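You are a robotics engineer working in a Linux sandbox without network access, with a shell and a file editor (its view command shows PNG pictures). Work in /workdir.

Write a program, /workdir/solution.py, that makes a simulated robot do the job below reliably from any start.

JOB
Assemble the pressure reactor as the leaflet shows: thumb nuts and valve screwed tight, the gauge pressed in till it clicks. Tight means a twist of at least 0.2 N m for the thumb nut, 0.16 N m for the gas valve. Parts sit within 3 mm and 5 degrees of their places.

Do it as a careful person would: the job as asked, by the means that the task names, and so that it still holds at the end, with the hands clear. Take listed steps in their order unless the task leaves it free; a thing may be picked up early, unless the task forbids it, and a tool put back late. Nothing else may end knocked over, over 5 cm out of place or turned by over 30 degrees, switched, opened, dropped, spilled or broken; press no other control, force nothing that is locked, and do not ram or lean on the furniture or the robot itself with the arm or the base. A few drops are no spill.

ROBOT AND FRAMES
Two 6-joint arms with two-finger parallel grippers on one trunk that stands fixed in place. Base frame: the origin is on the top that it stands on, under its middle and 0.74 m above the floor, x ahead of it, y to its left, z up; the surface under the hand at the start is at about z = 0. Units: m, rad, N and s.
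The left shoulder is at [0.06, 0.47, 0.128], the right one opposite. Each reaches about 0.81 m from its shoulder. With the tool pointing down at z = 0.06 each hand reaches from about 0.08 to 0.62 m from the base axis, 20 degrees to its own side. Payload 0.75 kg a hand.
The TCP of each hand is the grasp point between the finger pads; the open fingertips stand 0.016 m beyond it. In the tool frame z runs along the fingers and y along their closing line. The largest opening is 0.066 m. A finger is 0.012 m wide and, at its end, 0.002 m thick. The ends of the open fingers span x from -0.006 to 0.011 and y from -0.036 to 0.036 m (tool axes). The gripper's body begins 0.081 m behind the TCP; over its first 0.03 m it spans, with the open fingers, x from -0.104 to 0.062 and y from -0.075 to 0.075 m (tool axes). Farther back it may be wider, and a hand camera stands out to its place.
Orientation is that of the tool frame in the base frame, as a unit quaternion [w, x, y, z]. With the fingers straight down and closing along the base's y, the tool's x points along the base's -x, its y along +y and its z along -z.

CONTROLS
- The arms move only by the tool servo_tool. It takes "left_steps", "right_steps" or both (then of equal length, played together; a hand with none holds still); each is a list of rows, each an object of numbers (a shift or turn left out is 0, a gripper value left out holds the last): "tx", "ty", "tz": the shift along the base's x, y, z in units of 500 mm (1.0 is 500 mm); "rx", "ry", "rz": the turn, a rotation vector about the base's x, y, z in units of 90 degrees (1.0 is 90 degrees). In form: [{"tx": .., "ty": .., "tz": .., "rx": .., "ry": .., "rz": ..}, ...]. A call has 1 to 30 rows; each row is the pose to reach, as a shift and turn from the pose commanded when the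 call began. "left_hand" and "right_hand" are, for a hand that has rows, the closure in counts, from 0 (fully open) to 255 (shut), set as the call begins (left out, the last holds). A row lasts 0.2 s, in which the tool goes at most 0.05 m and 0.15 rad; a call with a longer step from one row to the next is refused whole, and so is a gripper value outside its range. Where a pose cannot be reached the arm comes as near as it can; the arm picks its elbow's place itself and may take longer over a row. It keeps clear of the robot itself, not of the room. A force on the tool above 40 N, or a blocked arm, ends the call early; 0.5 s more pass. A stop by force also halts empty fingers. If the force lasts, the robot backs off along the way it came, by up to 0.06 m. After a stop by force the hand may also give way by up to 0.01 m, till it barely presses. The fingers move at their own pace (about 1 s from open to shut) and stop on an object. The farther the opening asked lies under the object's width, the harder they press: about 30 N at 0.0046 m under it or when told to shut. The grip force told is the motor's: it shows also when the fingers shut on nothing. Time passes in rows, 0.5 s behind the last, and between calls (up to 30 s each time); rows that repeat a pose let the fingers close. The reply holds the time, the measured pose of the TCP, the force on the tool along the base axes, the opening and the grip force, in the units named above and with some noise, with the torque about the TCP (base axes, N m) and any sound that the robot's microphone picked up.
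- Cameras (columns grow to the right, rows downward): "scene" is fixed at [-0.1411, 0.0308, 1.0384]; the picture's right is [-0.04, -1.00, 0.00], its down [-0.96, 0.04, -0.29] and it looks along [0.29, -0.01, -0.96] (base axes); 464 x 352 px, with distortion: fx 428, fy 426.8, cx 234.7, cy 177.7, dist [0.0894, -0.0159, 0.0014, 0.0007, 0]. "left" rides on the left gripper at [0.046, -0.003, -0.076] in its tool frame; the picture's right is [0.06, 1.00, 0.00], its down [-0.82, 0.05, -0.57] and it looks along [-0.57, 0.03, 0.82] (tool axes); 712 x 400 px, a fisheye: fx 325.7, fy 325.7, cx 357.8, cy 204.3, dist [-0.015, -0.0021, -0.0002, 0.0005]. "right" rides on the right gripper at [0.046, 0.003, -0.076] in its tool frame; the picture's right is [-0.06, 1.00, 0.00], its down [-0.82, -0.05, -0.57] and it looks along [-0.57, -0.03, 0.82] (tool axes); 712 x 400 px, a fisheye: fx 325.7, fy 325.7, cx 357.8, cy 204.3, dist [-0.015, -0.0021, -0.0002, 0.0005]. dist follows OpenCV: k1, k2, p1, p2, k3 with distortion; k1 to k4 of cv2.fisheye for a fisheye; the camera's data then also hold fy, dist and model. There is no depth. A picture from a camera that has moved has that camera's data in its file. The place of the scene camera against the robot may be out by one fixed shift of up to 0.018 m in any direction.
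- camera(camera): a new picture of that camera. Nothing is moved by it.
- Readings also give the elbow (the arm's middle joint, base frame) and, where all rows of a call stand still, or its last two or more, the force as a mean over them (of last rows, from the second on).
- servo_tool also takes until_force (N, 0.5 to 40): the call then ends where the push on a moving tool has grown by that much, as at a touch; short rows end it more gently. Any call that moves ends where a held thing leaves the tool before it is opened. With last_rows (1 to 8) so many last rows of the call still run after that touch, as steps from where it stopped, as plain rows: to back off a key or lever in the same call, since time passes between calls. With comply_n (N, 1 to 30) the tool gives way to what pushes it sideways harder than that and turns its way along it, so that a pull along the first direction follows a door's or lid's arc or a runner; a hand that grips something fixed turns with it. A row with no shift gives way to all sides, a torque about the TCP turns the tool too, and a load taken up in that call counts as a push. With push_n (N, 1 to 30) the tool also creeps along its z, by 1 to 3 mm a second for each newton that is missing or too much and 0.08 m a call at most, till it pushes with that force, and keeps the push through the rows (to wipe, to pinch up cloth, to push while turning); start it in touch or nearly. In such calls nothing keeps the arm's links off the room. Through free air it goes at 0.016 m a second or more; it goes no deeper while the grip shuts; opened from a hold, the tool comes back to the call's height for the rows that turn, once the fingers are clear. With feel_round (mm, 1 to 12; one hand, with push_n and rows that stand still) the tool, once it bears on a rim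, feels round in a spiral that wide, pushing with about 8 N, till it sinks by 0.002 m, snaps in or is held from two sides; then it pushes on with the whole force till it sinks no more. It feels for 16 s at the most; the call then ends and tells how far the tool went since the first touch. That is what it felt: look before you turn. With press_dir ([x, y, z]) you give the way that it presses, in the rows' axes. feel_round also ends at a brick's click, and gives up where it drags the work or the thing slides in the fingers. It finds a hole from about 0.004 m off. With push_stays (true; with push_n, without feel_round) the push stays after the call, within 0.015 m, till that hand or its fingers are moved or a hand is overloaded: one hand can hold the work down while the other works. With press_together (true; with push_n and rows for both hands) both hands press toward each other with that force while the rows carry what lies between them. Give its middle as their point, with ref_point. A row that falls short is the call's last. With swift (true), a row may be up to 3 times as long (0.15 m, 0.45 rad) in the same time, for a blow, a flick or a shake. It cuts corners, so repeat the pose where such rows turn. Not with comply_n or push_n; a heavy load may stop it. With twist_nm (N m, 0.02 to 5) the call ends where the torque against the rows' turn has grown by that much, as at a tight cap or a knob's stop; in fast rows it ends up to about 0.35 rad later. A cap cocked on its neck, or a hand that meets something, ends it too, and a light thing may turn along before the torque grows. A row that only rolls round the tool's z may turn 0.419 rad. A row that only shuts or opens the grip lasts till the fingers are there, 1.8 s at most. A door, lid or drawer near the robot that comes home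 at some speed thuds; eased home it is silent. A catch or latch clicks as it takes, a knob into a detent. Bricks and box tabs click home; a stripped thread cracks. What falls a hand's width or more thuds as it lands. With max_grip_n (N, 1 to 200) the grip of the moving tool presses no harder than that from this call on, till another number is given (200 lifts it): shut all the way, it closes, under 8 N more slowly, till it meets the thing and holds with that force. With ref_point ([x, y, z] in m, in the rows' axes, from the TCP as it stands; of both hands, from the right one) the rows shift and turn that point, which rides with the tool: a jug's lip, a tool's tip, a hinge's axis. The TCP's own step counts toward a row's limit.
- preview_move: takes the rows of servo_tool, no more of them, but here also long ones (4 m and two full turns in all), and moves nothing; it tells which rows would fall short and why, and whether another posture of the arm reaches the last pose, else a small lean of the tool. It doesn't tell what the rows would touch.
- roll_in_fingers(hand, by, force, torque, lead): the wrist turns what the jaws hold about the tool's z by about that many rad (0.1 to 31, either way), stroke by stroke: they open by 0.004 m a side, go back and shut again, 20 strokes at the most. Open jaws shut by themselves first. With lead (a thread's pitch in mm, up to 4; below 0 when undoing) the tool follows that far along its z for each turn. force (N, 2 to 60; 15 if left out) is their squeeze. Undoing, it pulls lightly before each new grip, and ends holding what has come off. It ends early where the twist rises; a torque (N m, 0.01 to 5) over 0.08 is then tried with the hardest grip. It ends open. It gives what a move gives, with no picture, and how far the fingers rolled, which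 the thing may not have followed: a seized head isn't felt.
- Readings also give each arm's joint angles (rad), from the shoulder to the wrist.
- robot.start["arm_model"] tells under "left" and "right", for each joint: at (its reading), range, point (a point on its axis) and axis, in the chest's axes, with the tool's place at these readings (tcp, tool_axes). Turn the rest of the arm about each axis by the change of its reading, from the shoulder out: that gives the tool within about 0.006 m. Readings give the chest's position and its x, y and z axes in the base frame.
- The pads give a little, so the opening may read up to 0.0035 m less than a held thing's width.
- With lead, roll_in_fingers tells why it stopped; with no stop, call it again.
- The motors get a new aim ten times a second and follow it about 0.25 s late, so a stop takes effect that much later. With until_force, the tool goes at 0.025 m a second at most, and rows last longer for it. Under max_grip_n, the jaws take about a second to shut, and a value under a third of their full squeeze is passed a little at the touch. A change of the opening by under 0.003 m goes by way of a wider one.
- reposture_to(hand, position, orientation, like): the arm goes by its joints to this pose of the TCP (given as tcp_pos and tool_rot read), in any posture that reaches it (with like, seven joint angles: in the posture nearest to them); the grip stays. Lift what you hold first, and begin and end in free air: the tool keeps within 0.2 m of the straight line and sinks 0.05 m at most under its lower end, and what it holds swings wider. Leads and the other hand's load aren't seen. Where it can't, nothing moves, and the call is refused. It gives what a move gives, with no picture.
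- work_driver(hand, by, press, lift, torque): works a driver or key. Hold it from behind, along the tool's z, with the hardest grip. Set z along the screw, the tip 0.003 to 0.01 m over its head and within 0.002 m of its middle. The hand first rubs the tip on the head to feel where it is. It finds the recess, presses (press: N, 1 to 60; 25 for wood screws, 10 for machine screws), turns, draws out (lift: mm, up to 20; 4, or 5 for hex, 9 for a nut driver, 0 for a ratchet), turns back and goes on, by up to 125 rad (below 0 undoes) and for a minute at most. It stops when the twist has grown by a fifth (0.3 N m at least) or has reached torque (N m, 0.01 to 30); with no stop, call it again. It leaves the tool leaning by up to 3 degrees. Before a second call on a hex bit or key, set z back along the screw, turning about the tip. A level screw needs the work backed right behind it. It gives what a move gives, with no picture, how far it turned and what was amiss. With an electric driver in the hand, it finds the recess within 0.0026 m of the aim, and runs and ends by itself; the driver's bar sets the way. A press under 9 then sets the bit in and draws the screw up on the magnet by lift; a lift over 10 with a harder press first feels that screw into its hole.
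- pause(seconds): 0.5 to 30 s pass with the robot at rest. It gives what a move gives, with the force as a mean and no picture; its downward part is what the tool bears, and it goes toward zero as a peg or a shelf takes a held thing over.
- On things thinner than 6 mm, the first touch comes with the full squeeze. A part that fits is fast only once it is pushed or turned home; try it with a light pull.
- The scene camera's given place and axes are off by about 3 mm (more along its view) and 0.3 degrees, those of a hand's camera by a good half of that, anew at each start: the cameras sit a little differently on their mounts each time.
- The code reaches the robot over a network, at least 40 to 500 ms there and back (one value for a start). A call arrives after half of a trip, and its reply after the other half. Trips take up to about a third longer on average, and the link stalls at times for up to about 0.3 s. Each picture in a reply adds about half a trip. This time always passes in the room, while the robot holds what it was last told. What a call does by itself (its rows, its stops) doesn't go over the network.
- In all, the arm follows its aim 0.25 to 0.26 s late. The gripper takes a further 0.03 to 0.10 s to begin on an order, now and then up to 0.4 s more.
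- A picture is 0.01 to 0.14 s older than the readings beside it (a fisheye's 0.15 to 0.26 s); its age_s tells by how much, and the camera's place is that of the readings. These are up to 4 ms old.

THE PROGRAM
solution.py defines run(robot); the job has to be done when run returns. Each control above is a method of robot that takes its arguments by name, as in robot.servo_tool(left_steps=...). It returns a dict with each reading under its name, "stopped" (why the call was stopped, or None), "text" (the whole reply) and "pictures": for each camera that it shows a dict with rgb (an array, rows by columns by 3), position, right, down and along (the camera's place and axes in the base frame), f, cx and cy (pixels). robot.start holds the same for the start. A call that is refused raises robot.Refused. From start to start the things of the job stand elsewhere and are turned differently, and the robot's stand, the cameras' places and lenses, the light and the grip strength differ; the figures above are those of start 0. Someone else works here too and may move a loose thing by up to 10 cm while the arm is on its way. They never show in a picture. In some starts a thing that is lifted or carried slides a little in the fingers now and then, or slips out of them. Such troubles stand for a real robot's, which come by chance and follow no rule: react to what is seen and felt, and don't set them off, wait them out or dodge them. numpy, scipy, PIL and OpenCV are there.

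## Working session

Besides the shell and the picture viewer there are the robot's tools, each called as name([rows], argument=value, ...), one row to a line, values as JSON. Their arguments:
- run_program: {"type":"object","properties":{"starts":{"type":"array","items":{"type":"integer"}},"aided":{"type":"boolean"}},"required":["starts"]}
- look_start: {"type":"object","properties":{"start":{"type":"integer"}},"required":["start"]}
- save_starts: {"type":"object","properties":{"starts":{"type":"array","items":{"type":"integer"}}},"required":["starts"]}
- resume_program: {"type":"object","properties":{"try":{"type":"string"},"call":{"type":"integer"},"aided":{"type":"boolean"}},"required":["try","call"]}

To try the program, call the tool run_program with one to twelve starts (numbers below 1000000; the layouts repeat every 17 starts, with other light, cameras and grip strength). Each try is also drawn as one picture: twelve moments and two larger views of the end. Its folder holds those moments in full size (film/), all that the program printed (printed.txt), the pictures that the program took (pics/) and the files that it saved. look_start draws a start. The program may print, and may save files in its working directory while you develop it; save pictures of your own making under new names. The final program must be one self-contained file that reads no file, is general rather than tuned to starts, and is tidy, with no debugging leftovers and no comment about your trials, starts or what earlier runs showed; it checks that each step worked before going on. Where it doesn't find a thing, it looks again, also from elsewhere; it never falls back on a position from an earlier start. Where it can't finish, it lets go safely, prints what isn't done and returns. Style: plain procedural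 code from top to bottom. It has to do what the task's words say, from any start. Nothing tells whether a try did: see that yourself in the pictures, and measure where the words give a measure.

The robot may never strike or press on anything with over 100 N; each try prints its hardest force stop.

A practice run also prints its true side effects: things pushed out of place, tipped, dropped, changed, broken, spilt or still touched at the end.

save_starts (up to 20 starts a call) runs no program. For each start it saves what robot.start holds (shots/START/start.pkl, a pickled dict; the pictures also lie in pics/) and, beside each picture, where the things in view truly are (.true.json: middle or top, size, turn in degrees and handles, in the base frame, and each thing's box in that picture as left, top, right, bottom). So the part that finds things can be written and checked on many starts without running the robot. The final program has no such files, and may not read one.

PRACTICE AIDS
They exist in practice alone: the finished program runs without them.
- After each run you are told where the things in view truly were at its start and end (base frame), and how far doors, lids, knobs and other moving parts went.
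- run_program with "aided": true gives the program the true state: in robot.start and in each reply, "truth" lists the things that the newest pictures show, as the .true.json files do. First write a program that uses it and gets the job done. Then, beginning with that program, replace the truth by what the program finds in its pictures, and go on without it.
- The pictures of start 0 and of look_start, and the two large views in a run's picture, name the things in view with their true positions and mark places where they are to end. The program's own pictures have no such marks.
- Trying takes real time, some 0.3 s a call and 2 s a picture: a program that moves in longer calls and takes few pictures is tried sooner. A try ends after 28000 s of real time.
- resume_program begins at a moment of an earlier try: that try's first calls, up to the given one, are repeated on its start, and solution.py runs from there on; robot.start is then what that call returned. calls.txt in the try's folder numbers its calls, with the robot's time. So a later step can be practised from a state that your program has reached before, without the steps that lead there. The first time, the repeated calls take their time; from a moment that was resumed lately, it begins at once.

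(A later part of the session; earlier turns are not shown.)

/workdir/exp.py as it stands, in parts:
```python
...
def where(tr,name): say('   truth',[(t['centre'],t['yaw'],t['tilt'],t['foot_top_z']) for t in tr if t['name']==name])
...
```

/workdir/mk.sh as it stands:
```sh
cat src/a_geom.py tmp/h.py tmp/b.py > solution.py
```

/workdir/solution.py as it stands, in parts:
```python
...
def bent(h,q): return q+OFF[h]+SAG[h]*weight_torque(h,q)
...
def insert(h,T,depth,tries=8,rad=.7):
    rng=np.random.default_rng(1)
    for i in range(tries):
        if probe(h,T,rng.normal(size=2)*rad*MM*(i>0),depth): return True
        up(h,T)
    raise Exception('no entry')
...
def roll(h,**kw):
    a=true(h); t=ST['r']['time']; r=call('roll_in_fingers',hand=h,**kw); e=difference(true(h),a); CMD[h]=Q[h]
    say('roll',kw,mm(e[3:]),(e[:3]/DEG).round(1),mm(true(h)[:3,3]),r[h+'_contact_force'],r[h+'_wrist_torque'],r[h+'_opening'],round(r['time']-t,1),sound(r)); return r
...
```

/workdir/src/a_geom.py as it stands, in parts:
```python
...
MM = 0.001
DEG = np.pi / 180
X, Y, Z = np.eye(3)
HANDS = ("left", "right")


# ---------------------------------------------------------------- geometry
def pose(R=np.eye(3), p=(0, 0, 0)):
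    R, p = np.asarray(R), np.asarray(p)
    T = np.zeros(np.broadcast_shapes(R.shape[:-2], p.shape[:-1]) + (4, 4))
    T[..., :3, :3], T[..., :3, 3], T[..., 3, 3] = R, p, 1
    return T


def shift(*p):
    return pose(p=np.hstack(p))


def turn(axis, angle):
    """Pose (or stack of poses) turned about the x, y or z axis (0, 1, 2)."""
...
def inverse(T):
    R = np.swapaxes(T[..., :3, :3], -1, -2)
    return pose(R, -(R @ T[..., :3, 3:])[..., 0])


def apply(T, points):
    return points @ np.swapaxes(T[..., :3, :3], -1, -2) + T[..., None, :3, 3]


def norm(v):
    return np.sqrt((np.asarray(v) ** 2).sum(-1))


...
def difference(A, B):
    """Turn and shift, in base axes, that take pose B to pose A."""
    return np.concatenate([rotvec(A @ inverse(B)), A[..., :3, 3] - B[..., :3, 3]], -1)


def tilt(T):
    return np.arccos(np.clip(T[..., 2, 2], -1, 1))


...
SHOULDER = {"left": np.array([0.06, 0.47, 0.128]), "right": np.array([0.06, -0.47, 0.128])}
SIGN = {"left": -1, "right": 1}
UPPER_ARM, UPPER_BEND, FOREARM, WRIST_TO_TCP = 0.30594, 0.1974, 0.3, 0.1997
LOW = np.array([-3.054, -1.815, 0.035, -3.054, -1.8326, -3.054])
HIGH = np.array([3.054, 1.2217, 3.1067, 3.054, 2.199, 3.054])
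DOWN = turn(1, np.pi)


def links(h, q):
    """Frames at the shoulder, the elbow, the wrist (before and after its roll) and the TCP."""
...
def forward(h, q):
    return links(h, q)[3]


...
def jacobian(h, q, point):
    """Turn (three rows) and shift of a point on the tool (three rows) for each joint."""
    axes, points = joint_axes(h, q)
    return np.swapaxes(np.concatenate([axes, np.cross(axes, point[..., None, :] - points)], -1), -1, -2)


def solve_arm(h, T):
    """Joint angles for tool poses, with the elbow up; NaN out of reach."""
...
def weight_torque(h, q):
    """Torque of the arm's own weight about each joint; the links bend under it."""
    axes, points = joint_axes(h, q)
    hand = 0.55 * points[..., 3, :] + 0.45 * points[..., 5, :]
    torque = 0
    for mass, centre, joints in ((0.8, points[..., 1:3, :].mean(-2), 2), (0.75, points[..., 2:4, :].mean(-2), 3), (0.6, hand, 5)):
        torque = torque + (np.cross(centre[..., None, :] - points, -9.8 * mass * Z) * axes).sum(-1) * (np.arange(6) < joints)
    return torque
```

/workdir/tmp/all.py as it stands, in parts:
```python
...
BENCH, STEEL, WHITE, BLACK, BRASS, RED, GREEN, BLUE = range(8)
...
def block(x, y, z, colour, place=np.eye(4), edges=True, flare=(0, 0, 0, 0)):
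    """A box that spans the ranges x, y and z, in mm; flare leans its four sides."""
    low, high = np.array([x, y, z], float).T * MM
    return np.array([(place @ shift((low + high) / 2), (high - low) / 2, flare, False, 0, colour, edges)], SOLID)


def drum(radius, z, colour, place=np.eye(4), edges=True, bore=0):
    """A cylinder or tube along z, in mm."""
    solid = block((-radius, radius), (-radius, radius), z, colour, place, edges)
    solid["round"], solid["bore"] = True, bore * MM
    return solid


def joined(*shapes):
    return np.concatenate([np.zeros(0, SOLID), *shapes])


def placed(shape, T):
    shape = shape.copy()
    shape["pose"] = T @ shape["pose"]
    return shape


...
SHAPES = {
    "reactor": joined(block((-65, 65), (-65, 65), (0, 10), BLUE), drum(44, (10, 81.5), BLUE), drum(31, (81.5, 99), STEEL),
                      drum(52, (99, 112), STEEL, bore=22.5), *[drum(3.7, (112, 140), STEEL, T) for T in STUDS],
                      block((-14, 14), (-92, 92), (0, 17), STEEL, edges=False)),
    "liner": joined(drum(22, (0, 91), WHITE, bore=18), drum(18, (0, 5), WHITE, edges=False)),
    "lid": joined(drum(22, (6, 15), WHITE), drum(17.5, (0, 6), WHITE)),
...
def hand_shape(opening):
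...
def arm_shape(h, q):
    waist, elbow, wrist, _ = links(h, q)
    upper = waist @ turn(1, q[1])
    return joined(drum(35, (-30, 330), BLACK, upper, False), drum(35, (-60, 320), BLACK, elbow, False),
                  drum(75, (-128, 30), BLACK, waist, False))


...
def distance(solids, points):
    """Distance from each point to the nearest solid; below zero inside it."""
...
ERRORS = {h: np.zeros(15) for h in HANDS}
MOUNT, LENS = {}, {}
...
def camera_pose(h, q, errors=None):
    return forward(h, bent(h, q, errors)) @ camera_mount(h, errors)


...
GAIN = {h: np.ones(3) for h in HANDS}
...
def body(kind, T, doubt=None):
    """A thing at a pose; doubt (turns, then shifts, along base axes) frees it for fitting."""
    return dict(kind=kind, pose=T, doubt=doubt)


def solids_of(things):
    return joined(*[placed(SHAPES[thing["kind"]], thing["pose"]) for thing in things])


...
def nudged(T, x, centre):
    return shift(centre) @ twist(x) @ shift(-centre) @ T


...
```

View /workdir/tmp/m.png

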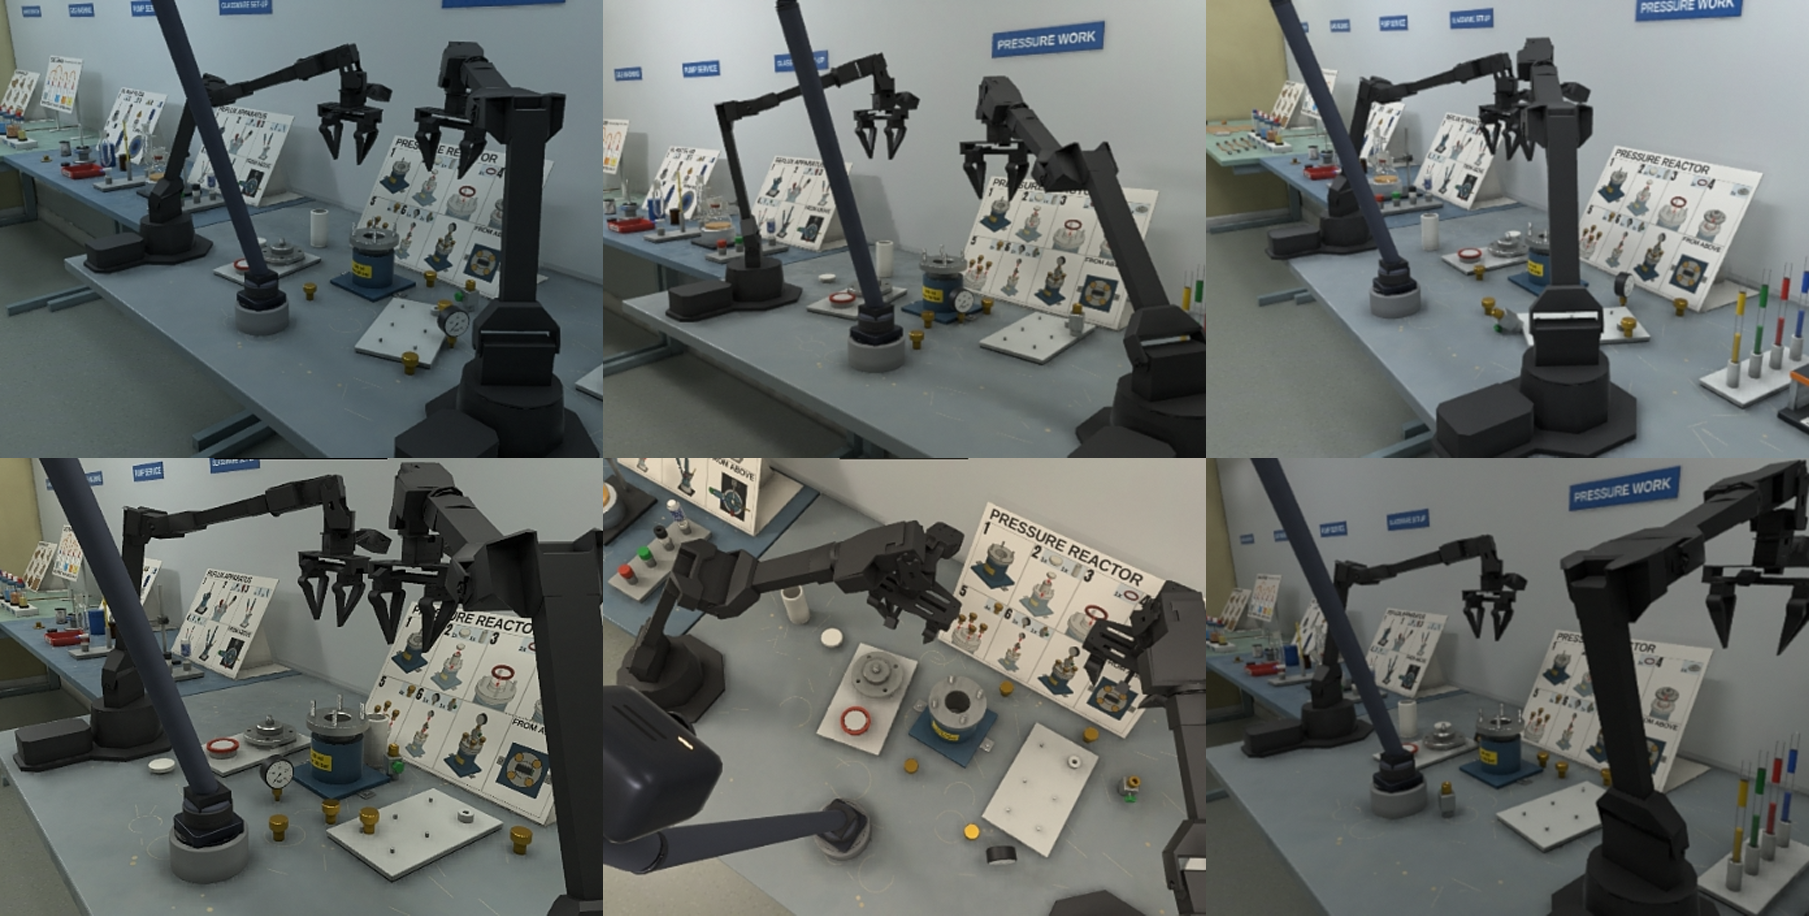

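```bash
cd /workdir; python3 - <<'E'
import re
s=open('src/a_geom.py').read()
s=s.replace('''DOWN = turn(1, np.pi)
''','''DOWN = turn(1, np.pi)
LOAD = {h: 0.0 for h in HANDS}
''')
s=s.replace('''    """Torque of the arm's own weight about each joint; the links bend under it."""''','''    """Torque of the arm's weight and load about each joint; the links bend under it."""''')
s=s.replace('''    for mass, centre, joints in ((0.8, points[..., 1:3, :].mean(-2), 2), (0.75, points[..., 2:4, :].mean(-2), 3), (0.6, hand, 5)):
''','''    for mass, centre, joints in ((0.8, points[..., 1:3, :].mean(-2), 2), (0.75, points[..., 2:4, :].mean(-2), 3),
                                 (0.6, hand, 5), (LOAD[h], points[..., 5, :], 5)):
''')
s=s.replace('''HANDS = ("left", "right")
''','''HANDS = ("left", "right")
OTHER = {"left": "right", "right": "left"}
''')
s=s.replace('''def tilt(T):''','''def grid(*ranges):
    """All combinations of the ranges' values, as one flat array for each range."""
    return [values.ravel() for values in np.meshgrid(*ranges, indexing="ij")]


def tilt(T):''')
open('src/a_geom.py','w').write(s)
E
cat > src/f_clear.py <<'E'


# ---------------------------------------------------------------- keeping clear

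THINGS, FURNITURE = {}, {}
JOINTS, OPENING = {}, {}
HELD = {h: None for h in HANDS}
POLE = joined(drum(46, (0, 45), BLACK, edges=False), drum(40, (45, 115), BLACK, edges=False),
              drum(22, (0, 900), BLACK, shift(0, 0, 0.09) @ turn(1, -20 * DEG), False),
              *[drum(115, (0, 22), BLACK, shift(*SHOULDER[h][:2], 0), False) for h in HANDS])


def tool(h):
    """Where the tool truly is."""
    return forward(h, bent(h, JOINTS[h]))


def reading(h, T):
    """The joint readings at which the tool truly has the poses T; NaN where the arm can't work."""
    true = q = solve_arm(h, T)
    for _ in range(3):
        q = q + true - bent(h, q)
    usable = ((q > LOW + 0.05) & (q < HIGH - 0.05)).all(-1) & (q[..., 2] > UPPER_BEND + 13 * DEG) & (q[..., 4] > 0.25)
    return np.where(usable[..., None], q, np.nan)


def hand_balls(opening):
    """Spheres (x, y, z and radius, in the tool's frame) that cover the hand, with a margin round its body."""
    z, side, across = grid([15, 11, 6, 0, -8, -18, -30, -45, -60], [-1, 1], [0, 0.5, 1])
    root = np.minimum((16 - z) / 66, 1)
    radius = 1 + 12 * root
    x = (1 - across) * (-6 - 20 * root + radius) + across * (6 + 26 * root - radius)
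    fingers = np.c_[x, side * (opening / MM / 2 + radius), z, radius]
    rail = np.transpose(grid([-13, 11], [-56, -28, 0, 28, 56], [-94], [30]))
    mount = np.transpose(grid([-93, -55], [-12, 12], [-116, -162], [40]))
    rest = [[46, 0, -98, 32], [52, 0, -125, 36], [0, 0, -140, 48], [0, 0, -200, 52]]
    return np.vstack([fingers, rail, mount, rest]) * MM


def load_balls(kind, grasp):
    """Spheres that cover a held thing; grasp is its pose in the tool's frame."""
    balls = []
    for solid in SHAPES[kind]:
        radius = min(solid["half"].min(), 0.012)
        spans = [np.linspace(radius - half, half - radius, int(np.ceil(half / max(radius, 0.007)))) for half in solid["half"]]
        centres = np.transpose(grid(*spans))
        if solid["round"]:
            centres[:, :2] *= np.minimum(1, (solid["half"][0] - radius) / (norm(centres[:, :2]) + 1e-9))[:, None]
        balls.append(np.c_[apply(grasp @ solid["pose"], centres), np.full(len(centres), radius)])
    return np.vstack(balls)


def carried(h):
    """Spheres over the hand as it is, with what it holds."""
    balls = hand_balls(OPENING[h])
    return balls if HELD[h] is None else np.vstack([balls, load_balls(HELD[h]["kind"], HELD[h]["grasp"])])


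def surroundings(h=None, without=()):
    """The solids in the room; for a hand also the other arm, but not its own load."""
    things = [thing for thing in THINGS.values() if not any(thing is skipped for skipped in (*without, HELD.get(h)))]
    shapes = [POLE, solids_of(things), *FURNITURE.values()]
    if h:
        other = OTHER[h]
        shapes += [placed(hand_shape(OPENING[other]), tool(other)), arm_shape(other, bent(other, JOINTS[other]))]
    return joined(*shapes)


def room(h, q, balls, solids):
    """For each posture, the least gap between the arm and the solids or the bench."""
    waist, elbow, wrist, T = (F[:, None] for F in links(h, bent(h, np.nan_to_num(q))))
    share = np.linspace(0, 0.8, 5)[:, None]
    arm = [elbow[..., :3, 3] * (1 - share) + F[..., :3, 3] * share for F in (wrist, waist)]
    centres = np.concatenate([apply(T[:, 0], balls[:, :3]), arm[0], arm[1][:, :4], waist[..., :3, 3] + 0 * share[:0]], 1)
    radii = np.r_[balls[:, 3], np.full(centres.shape[1] - len(balls), 0.05)]
    gaps = np.minimum(centres[..., 2], 0.1) - radii
    for solid in solids[:, None]:
        near = norm(centres - solid["pose"][0, :3, 3]) < norm(solid["half"][0]) + radii + 0.03
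        gaps[near] = np.minimum(gaps, np.inf)[near].clip(max=distance(solid, centres[near]) - (radii + 0 * gaps)[near])
    return np.where(np.isnan(q).any(1), -1, np.minimum(gaps.min(1), 0.03))
E
python3 - <<'E'
s=open('/workdir/src/f_clear.py').read()
a=s.index('def room(')
s=s[:a]+'''def room(h, q, balls, solids):
    """For each posture, the least gap between the arm and the solids or the bench, up to 3 cm."""
    waist, elbow, wrist, T = links(h, bent(h, np.nan_to_num(q)))
    arm = [elbow + share * (end - elbow) for end, shares in ((wrist, (0, 0.2, 0.4, 0.6, 0.8)), (waist, (0.25, 0.5))) for share in shares]
    centres = np.concatenate([apply(T, balls[:, :3]), np.stack(arm, 1)[..., :3, 3]], 1)
    radii = np.tile(np.r_[balls[:, 3], np.full(len(arm), 0.05)], (len(q), 1))
    gaps = centres[..., 2] - radii
    for solid in solids[:, None]:
        near = norm(centres - solid["pose"][0, :3, 3]) < norm(solid["half"][0]) + radii + 0.03
        if near.any():
            gaps[near] = np.minimum(gaps[near], distance(solid, centres[near]) - radii[near])
    return np.where(np.isnan(q).any(1), -1, np.minimum(gaps.min(1), 0.03))


def between(h, stops):
    """Postures along straight joint moves through the stops, spaced as rows may be."""
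    path = []
    for start, end in zip(stops, stops[1:]):
        T = forward(h, np.linspace(start, end, 9))
        steps = difference(T[1:], T[:-1])
        rows = int(8 * max(norm(steps[:, :3]).max() / 0.115, norm(steps[:, 3:]).max() / 0.032)) + 1
        path.append(np.linspace(start, end, rows + 1)[1:])
    return np.vstack(path)


def routes(h, start, goal):
    """Ways from one posture to another: direct, over the top, and by random detours."""
    up = np.array([0, -1, 0, 0, 0, 0])
    for first, last in sorted(zip(*grid(*[(0, 0.12, 0.3, 0.55)] * 2)), key=sum):
        yield [start, start + first * up, goal + last * up, goal]
    random = np.random.default_rng(0)
    for _ in range(60):
        detour = (start + goal) / 2 + 0.3 * up + random.normal(size=6) * [0.3, 0.3, 0.3, 0.4, 0.3, 1.0]
        detour = np.clip(detour, np.maximum(LOW + 0.1, [-9, -9, 0.5, -9, 0.3, -9]), HIGH - 0.1)
        first, last = random.choice([0, 0.1, 0.25], 2)
        yield [start, start + first * up, detour, goal + last * up, goal]


def route(h, goal):
    """A path to a posture that keeps 25 mm clear, less only near its ends; None if there is none."""
    start, balls, solids = JOINTS[h], carried(h), surroundings(h)
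    at_ends = room(h, np.array([start, goal]), balls, solids)
    ends = forward(h, np.array([start, goal]))[:, :3, 3]
    for stops in routes(h, start, goal):
        stops = [q for k, q in enumerate(stops) if k == 0 or np.any(q != stops[k - 1])] + [goal] * np.all(start == goal)
        path = between(h, stops)
        fine = np.vstack([path, (path[1:] + path[:-1]) / 2])
        away = norm(forward(h, fine)[:, None, :3, 3] - ends)
        if (room(h, fine, balls, solids) > np.minimum((at_ends + 0.15 * away).min(1) - 2 * MM, 0.025)).all():
            return path
    return None
'''
open('/workdir/src/f_clear.py','w').write(s)
E
cat > src/g_motion.py <<'E'


# ---------------------------------------------------------------- moving the arms

STATE, COMMAND, BIAS = {}, {}, {}
IN_STEP = set()
ROW_NAMES, ROW_UNITS = ("rx", "ry", "rz", "tx", "ty", "tz"), np.repeat([np.pi / 2, 0.5], 3)


class Setback(Exception):
    """A step didn't work: the robot looks at how things stand and tries again."""


def joints_for(h, q, T):
    """Joint readings, refined by a finer reading of the tool's pose."""
    F, weights = forward(h, q), np.repeat([1 / 0.0006, 1 / 0.0001], 3)
    A = np.vstack([jacobian(h, q, F[:3, 3]) * weights[:, None], np.eye(6) / 0.001])
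    return q + np.linalg.lstsq(A, np.r_[difference(T, F) * weights, np.zeros(6)], rcond=None)[0]


def take_readings(reply):
    STATE["reply"] = reply
    for h in HANDS:
        T = pose(Rotation.from_quat(np.roll(reply[h + "_tool_rot"], -1)).as_matrix(), reply[h + "_tcp_pos"])
        JOINTS[h], OPENING[h] = joints_for(h, np.delete(reply[h + "_joint angles"], 2), T), reply[h + "_opening"]
        if HELD[h]:
            HELD[h]["pose"] = tool(h) @ HELD[h]["grasp"]


def call(control, **arguments):
    try:
        reply = getattr(STATE["robot"], control)(**arguments)
    except STATE["robot"].Refused as refusal:
        IN_STEP.clear()
        raise Setback(f"{control} was refused: {refusal}")
    take_readings(reply)
    return reply


def friction(h, q):
    """How far each joint lags behind its aim while it moves."""
    return (np.array([0.18, 0.3, 0.42, 0.2, 0.22, 0.18]) + np.abs(weight_torque(h, q)) * [0, 0.125, 0, 0, 0, 0]) * DEG


def droop(h, q):
    return weight_torque(h, q) * [0, 0.23, 0.1, 0, 0, 0] * DEG


def get_in_step(h):
    """Commands the posture that the arm has, so that the pose that rows start from is known exactly."""
    q = JOINTS[h] - droop(h, JOINTS[h])
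    T = forward(h, q)
    call("reposture_to", hand=h, position=T[:3, 3].tolist(), like=np.insert(q, 2, 0).tolist(),
         orientation=np.roll(Rotation.from_matrix(T[:3, :3]).as_quat(), 1).tolist())
    COMMAND[h], BIAS[h] = q, np.zeros(6)
    IN_STEP.add(h)


def send(h, aims, **options):
    """Plays joint aims as rows. Tells whether they all ran."""
    rows = difference(forward(h, np.array(aims)), forward(h, COMMAND[h])) / ROW_UNITS
    reply = call("servo_tool", **{h + "_steps": [dict(zip(ROW_NAMES, row)) for row in rows.tolist()]}, **options)
    cut_short = bool(reply["stopped"]) or "out of reach" in reply["text"]
    COMMAND[h] = JOINTS[h] if cut_short else aims[-1]
    if cut_short:
        IN_STEP.discard(h)
    if HELD[h] and "left the tool" in str(reply["stopped"]):
        raise Setback(f"the {HELD[h]['kind']} slipped out")
    return not cut_short


def drive(h, path, touching=False, **options):
    """Leads the joints along a path of readings, aiming past it by the lag that friction and weight cause."""
    start = last = JOINTS[h]
    lead = np.clip(COMMAND[h] - start + droop(h, start) - BIAS[h], -friction(h, start), friction(h, start))
    aims = []
    for q in path:
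        lead = np.where(np.abs(q - last) > 0.04 * DEG, np.sign(q - last) * friction(h, q), lead)
        aims.append(q + lead - droop(h, q) + BIAS[h])
        last = q
    if not all(send(h, aims[k:k + 30], **options) for k in range(0, len(aims), 30)):
        return False
    if not touching:
        q, limit = JOINTS[h], friction(h, JOINTS[h])
        lag = COMMAND[h] - q + droop(h, q) - BIAS[h]
        went = (q - start) * np.sign(lead) > 0.15 * DEG
        BIAS[h] = 0.85 * BIAS[h] + np.where(went, 0.45 * (lag - lead), 0.5 * (lag - 0.9 * np.clip(lag, -limit, limit)))
        if np.abs(BIAS[h]).max() > 2.5 * DEG:
            IN_STEP.discard(h)
            return False
    return True


def travel(h, goal, **options):
    """Takes the arm through free air to a posture."""
    for _ in range(2):
        if h not in IN_STEP:
            get_in_step(h)
        path = None if np.isnan(goal).any() else route(h, goal)
        if path is None:
            raise Setback(f"the {h} arm has no free way")
        if drive(h, [(3 * JOINTS[h] + path[0]) / 4, *path, goal], **options):
            return
    raise Setback(f"the {h} arm was held up on its way")


def along(h, T, step):
    """Postures along the straight line from the tool's pose to another."""
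    start, way = tool(h), difference(T, tool(h))
    rows = int(max(norm(way[3:]) / step, norm(way[:3]) / 0.08)) + 1
    path = reading(h, np.array([nudged(start, way * (k + 1) / rows, start[:3, 3]) for k in range(rows)]))
    if np.isnan(path).any():
        raise Setback(f"the {h} arm is at the end of its reach")
    return path


def glide(h, T, step=0.01, **options):
    return drive(h, along(h, T, step), **options)


def settle(h, T, across=0.7 * MM, height=1.5 * MM, tries=4):
    """Brings the tool to a pose near by, with corrections till it is within the bounds."""
    for _ in range(tries):
        if not glide(h, T):
            raise Setback(f"the {h} hand met something")
        miss = difference(tool(h), T)
        if norm(miss[3:5]) < across and abs(miss[5]) < height:
            return True
    return False


def jaws(h, opening):
    """The option that sets the fingers to an opening."""
    return {h + "_hand": int(np.clip((0.066 - opening) / 0.000262, 0, 255))}


def set_fingers(h, opening):
    send(h, [COMMAND[h]], **jaws(h, opening))


def poised(position, heading, slope=66 * DEG):
    """Tool poses whose camera looks along a heading and down by a slope; at 66 degrees the fingers point down."""
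    return pose(p=position) @ turn(2, heading) @ turn(1, slope - 66 * DEG) @ DOWN


def park(h):
    """Takes a hand up and aside, out of the other's way."""
    side = -SIGN[h]
    if norm(tool(h)[:3, 3] - [0.17, side * 0.31, 0.27]) > 0.02:
        travel(h, reading(h, poised([0.17, side * 0.31, 0.27], -side * 30 * DEG)))
E
cat > src/h_look.py <<'E'


# ---------------------------------------------------------------- taking pictures

# Where the left hand stands for the survey (x, y, z), and its camera's heading and slope; the right one mirrors it.
SURVEY = [(0.15, 0.30, 0.23, 0, 50), (0.36, 0.30, 0.22, 10, 85), (0.31, 0.16, 0.24, 100, 60), (0.20, 0.08, 0.22, 50, 80),
          (0.16, 0.10, 0.23, -10, 55), (0.24, 0.30, 0.25, -60, 48), (0.16, 0.20, 0.21, -100, 88),
          (0.35, 0.24, 0.22, -125, 65), (0.30, 0.14, 0.25, -180, 60)]


def place_of(picture):
    """The camera's pose as the robot reads it."""
    u, _, v = np.linalg.svd(np.c_[picture["right"], picture["down"], picture["along"]])
    return pose(u @ v, picture["position"])


def align(view):
    """Sets a view's joints and pose from the camera's place at the moment of the picture."""
    h = view["hand"]
    view["q"][h] = joints_for(h, view["q"][h], view["read"] @ inverse(MOUNT[h]))
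    view["pose"] = camera_pose(h, view["q"][h])
    return view


def photograph(h):
    picture = STATE["robot"].camera(camera=h)["pictures"][h]
    LENS[h] = dict({key: picture[key] for key in ("f", "fy", "cx", "cy", "dist")}, size=picture["rgb"].shape[1::-1])
    view = dict(hand=h, rgb=np.ascontiguousarray(picture["rgb"]), read=place_of(picture), q=dict(JOINTS), opening=dict(OPENING))
    return align(view) if h in MOUNT else view


def sweep(h):
    """Pictures of one hand's side of the bench."""
    side, views = -SIGN[h], []
    park(OTHER[h])
    for x, y, z, heading, slope in SURVEY:
        try:
            travel(h, reading(h, poised([x, side * y, z], side * heading * DEG, slope * DEG)))
        except Setback:
            continue
        views.append(photograph(h))
    return views


def survey():
    """Looks over the whole bench with both hands, and learns the arms' errors and the light from the pictures."""
    FURNITURE["unseen"] = block((120, 700), (-700, 700), (0, 160), BLACK, edges=False)
    views = []
    for h in HANDS:
        own = sweep(h)
        mounts = np.array([inverse(forward(h, view["q"][h])) @ view["read"] for view in own])
        MOUNT[h] = pose(Rotation.from_matrix(mounts[:, :3, :3]).mean().as_matrix(), mounts[:, :3, 3].mean(0))
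        views += map(align, own)
    del FURNITURE["unseen"]
    return views
E
cat > tmp/dbg.py <<'E'
# ---- development hooks (not part of the final program)
import pickle,time,traceback
np.set_printoptions(linewidth=220,suppress=True,precision=2)
FL=open('log.txt','w',buffering=1); PK=open('views.pkl','wb'); DBG=dict(n=0,v=0,truth=None)
def say(*a): print('%d t%.0f c%.0f'%(DBG['n'],STATE.get('reply',{}).get('time',0),time.process_time()),*a,file=FL)
def mm(v): return (np.asarray(v)*1e3).round(1)
def sound(r): return [l[:200] for l in r['text'].split('\n') if not l.startswith(('left_','right_','chest','time','left joints','right joints','stops so far'))]
class Proxy:
    def __init__(s,r): s.r=r; s.Refused=r.Refused; s.start=r.start
    def __getattr__(s,k):
        def f(**kw):
            r=getattr(s.r,k)(**kw); DBG['n']+=1; DBG['truth']=r.get('truth')
            if k not in('camera',) and sound(r): say('TEXT',k,sound(r))
            return r
        return f
_photograph=photograph
def photograph(h):
    v=_photograph(h); v['truth']=DBG['truth']; v['n']=DBG['v']; v['call']=DBG['n']; DBG['v']+=1
    pickle.dump(dict(view=v,LENS=LENS,MOUNT=MOUNT,ERRORS=ERRORS,GAIN=GAIN,THINGS=THINGS,HELD=HELD,LOAD=LOAD),PK); PK.flush(); return v
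E
cat > tmp/b.py <<'E'
def run(robot):
    STATE['robot']=Proxy(robot); take_readings(robot.start)
    _t=travel
    def tr(h,g,**k):
        try: _t(h,g,**k)
        except Setback as e: say('SETBACK',e,g); raise
        say('travel',h,mm(difference(forward(h,JOINTS[h]),forward(h,g))[3:]),BIAS[h]/DEG)
    globals()['travel']=tr
    V=survey(); park('right'); pickle.dump((V,LENS,MOUNT),open('scan.pkl','wb')); say('done',len(V))
E
echo 'cat src/*.py tmp/dbg.py tmp/b.py > solution.py' > mk.sh; sh mk.sh
python3 - <<'E'
import sys; sys.path.insert(0,'/workdir')
from dev import *
for h in HANDS:
    side=-SIGN[h]; OPENING.update(left=.066,right=.066)
    for s in HANDS: JOINTS[s]=reading(s,poised([.17,-SIGN[s]*.31,.27],SIGN[s]*30*DEG))
    FURNITURE["unseen"] = block((120, 700), (-700, 700), (0, 160), BLACK, edges=False)
    for x,y,z,a,b in SURVEY:
        q=reading(h,poised([x,side*y,z],side*a*DEG,b*DEG)); t=time.time(); p=route(h,q) if np.isfinite(q).all() else None
        print(h,q/DEG,room(h,q[None],carried(h),surroundings(h)),None if p is None else len(p),round(time.time()-t,2))
        if p is not None: JOINTS[h]=q
E
```

```text
Traceback (most recent call last):
  File "<stdin>", line 8, in <module>
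  File "/workdir/tmp/all.py", line 661, in route
    stops = [q for k, q in enumerate(stops) if k == 0 or np.any(q != stops[k - 1])] + [goal] * np.all(start == goal)
                                                                                      ~~~~~~~^~~~~~~~~~~~~~~~~~~~~~~
TypeError: can't multiply sequence by non-int of type 'numpy.bool'
```

```bash
cd /workdir; python3 - <<'E'
s=open('src/f_clear.py').read()
s=s.replace('''        stops = [q for k, q in enumerate(stops) if k == 0 or np.any(q != stops[k - 1])] + [goal] * np.all(start == goal)
''','')
s=s.replace('''    path = []
    for start, end in zip(stops, stops[1:]):''','''    path = [stops[0]]
    for start, end in zip(stops, stops[1:]):''')
s=s.replace('''rows = int(8 * max(norm(steps[:, :3]).max() / 0.115, norm(steps[:, 3:]).max() / 0.032)) + 1''','''rows = int(8 * max(norm(steps[:, :3]).max() / 0.115, norm(steps[:, 3:]).max() / 0.032) + 0.999)''')
open('src/f_clear.py','w').write(s)
s=open('src/g_motion.py').read()
s=s.replace('''[(3 * JOINTS[h] + path[0]) / 4, *path, goal]''','''[path[:2].mean(0), *path[1:], goal]''')
open('src/g_motion.py','w').write(s)
E
cat > tmp/t.py <<'E'
import sys; sys.path.insert(0,'/workdir')
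from dev import *
for h in HANDS:
    side=-SIGN[h]; OPENING.update(left=.066,right=.066)
    for s in HANDS: JOINTS[s]=reading(s,poised([.17,-SIGN[s]*.31,.27],SIGN[s]*30*DEG))
    FURNITURE["unseen"] = block((120, 700), (-700, 700), (0, 160), BLACK, edges=False)
    for x,y,z,a,b in SURVEY:
        q=reading(h,poised([x,side*y,z],side*a*DEG,b*DEG)); t=time.time(); p=route(h,q) if np.isfinite(q).all() else None
        print(h,q/DEG,room(h,q[None],carried(h),surroundings(h)),None if p is None else len(p),round(time.time()-t,2))
        if p is not None: JOINTS[h]=q
E
python3 tmp/t.py
```

```text
left [ 78.38 -35.64 122.74 -15.66  89.61  78.03] [0.03] 7 0.02
left [ 23.56   7.23  84.54  10.69 104.01  34.71] [0.03] 11 0.02
left [ 52.5   11.37  73.21  -2.82 100.73 152.11] [0.03] 16 0.02
left [ 64.15   6.25  84.88  12.84  83.22 113.26] [0.03] 10 0.02
left [ 80.24   1.67  88.35 -10.37  86.28  70.58] [0.03] 11 0.02
left [ 38.01 -32.29 117.27   6.79  78.34 -22.39] [0.03] 10 0.02
left [ 75.79  -0.69  97.11  -9.09 103.64 -24.79] [0.03] 10 0.02
left [ 37.88   1.92  89.26   1.    88.77 -87.14] [0.03] 9 0.02
left [  51.67   12.48   69.73    4.8   101.48 -127.52] [0.03] 10 0.02
right [ 78.38 -35.64 122.74 -15.66  89.61  78.03] [0.03] 7 0.02
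right [ 23.56   7.23  84.54  10.69 104.01  34.71] [0.03] 11 0.02
right [ 52.5   11.37  73.21  -2.82 100.73 152.11] [0.03] 16 0.03
right [ 64.15   6.25  84.88  12.84  83.22 113.26] [0.03] 10 0.03
right [ 80.24   1.67  88.35 -10.37  86.28  70.58] [0.03] 11 0.02
right [ 38.01 -32.29 117.27   6.79  78.34 -22.39] [0.03] 10 0.03
right [ 75.79  -0.69  97.11  -9.09 103.64 -24.79] [0.03] 10 0.02
right [ 37.88   1.92  89.26   1.    88.77 -87.14] [0.03] 9 0.03
right [  51.67   12.48   69.73    4.8   101.48 -127.52] [0.03] 10 0.03
```

```bash
cd /workdir; python3 - <<'E'
s=open('src/h_look.py').read()
s=s.replace('''[(0.15, 0.30, 0.23, 0, 50), (0.36, 0.30, 0.22, 10, 85), (0.31, 0.16, 0.24, 100, 60), (0.20, 0.08, 0.22, 50, 80),
          (0.16, 0.10, 0.23, -10, 55), (0.24, 0.30, 0.25, -60, 48), (0.16, 0.20, 0.21, -100, 88),
          (0.35, 0.24, 0.22, -125, 65), (0.30, 0.14, 0.25, -180, 60)]''','''[(0.17, 0.30, 0.25, 0, 42), (0.36, 0.28, 0.21, 10, 90), (0.29, 0.16, 0.24, 100, 55), (0.20, 0.08, 0.21, 50, 85),
          (0.17, 0.10, 0.23, -10, 55), (0.26, 0.26, 0.27, -60, 40), (0.15, 0.20, 0.21, -100, 95),
          (0.37, 0.24, 0.22, -125, 65), (0.28, 0.12, 0.24, -180, 55)]''')
open('src/h_look.py','w').write(s)
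E
python3 tmp/t.py | head -9; sh mk.sh
```

```text
left [ 80.39 -35.73 120.78 -23.64  90.64  79.22] [0.03] 8 0.02
left [ 24.84  11.63  81.68  14.01 106.29  36.45] [0.03] 11 0.02
left [ 55.75  12.13  72.65  -4.66 105.23 154.92] [0.03] 16 0.02
left [ 61.88   5.13  89.2   17.93  78.92 109.45] [0.03] 11 0.04
left [ 78.72   2.02  87.92 -10.27  86.09  69.07] [0.03] 12 0.04
left [ 40.66 -28.92 113.2    8.82  71.21 -20.37] [0.03] 10 0.04
left [ 78.67   2.93  94.71 -10.77 109.35 -22.46] [0.03] 12 0.03
left [ 36.06   5.    85.37   1.    89.61 -88.95] [0.03] 10 0.02
left [  53.59   15.26   68.15    9.07  103.01 -124.86] [0.03] 10 0.01
```

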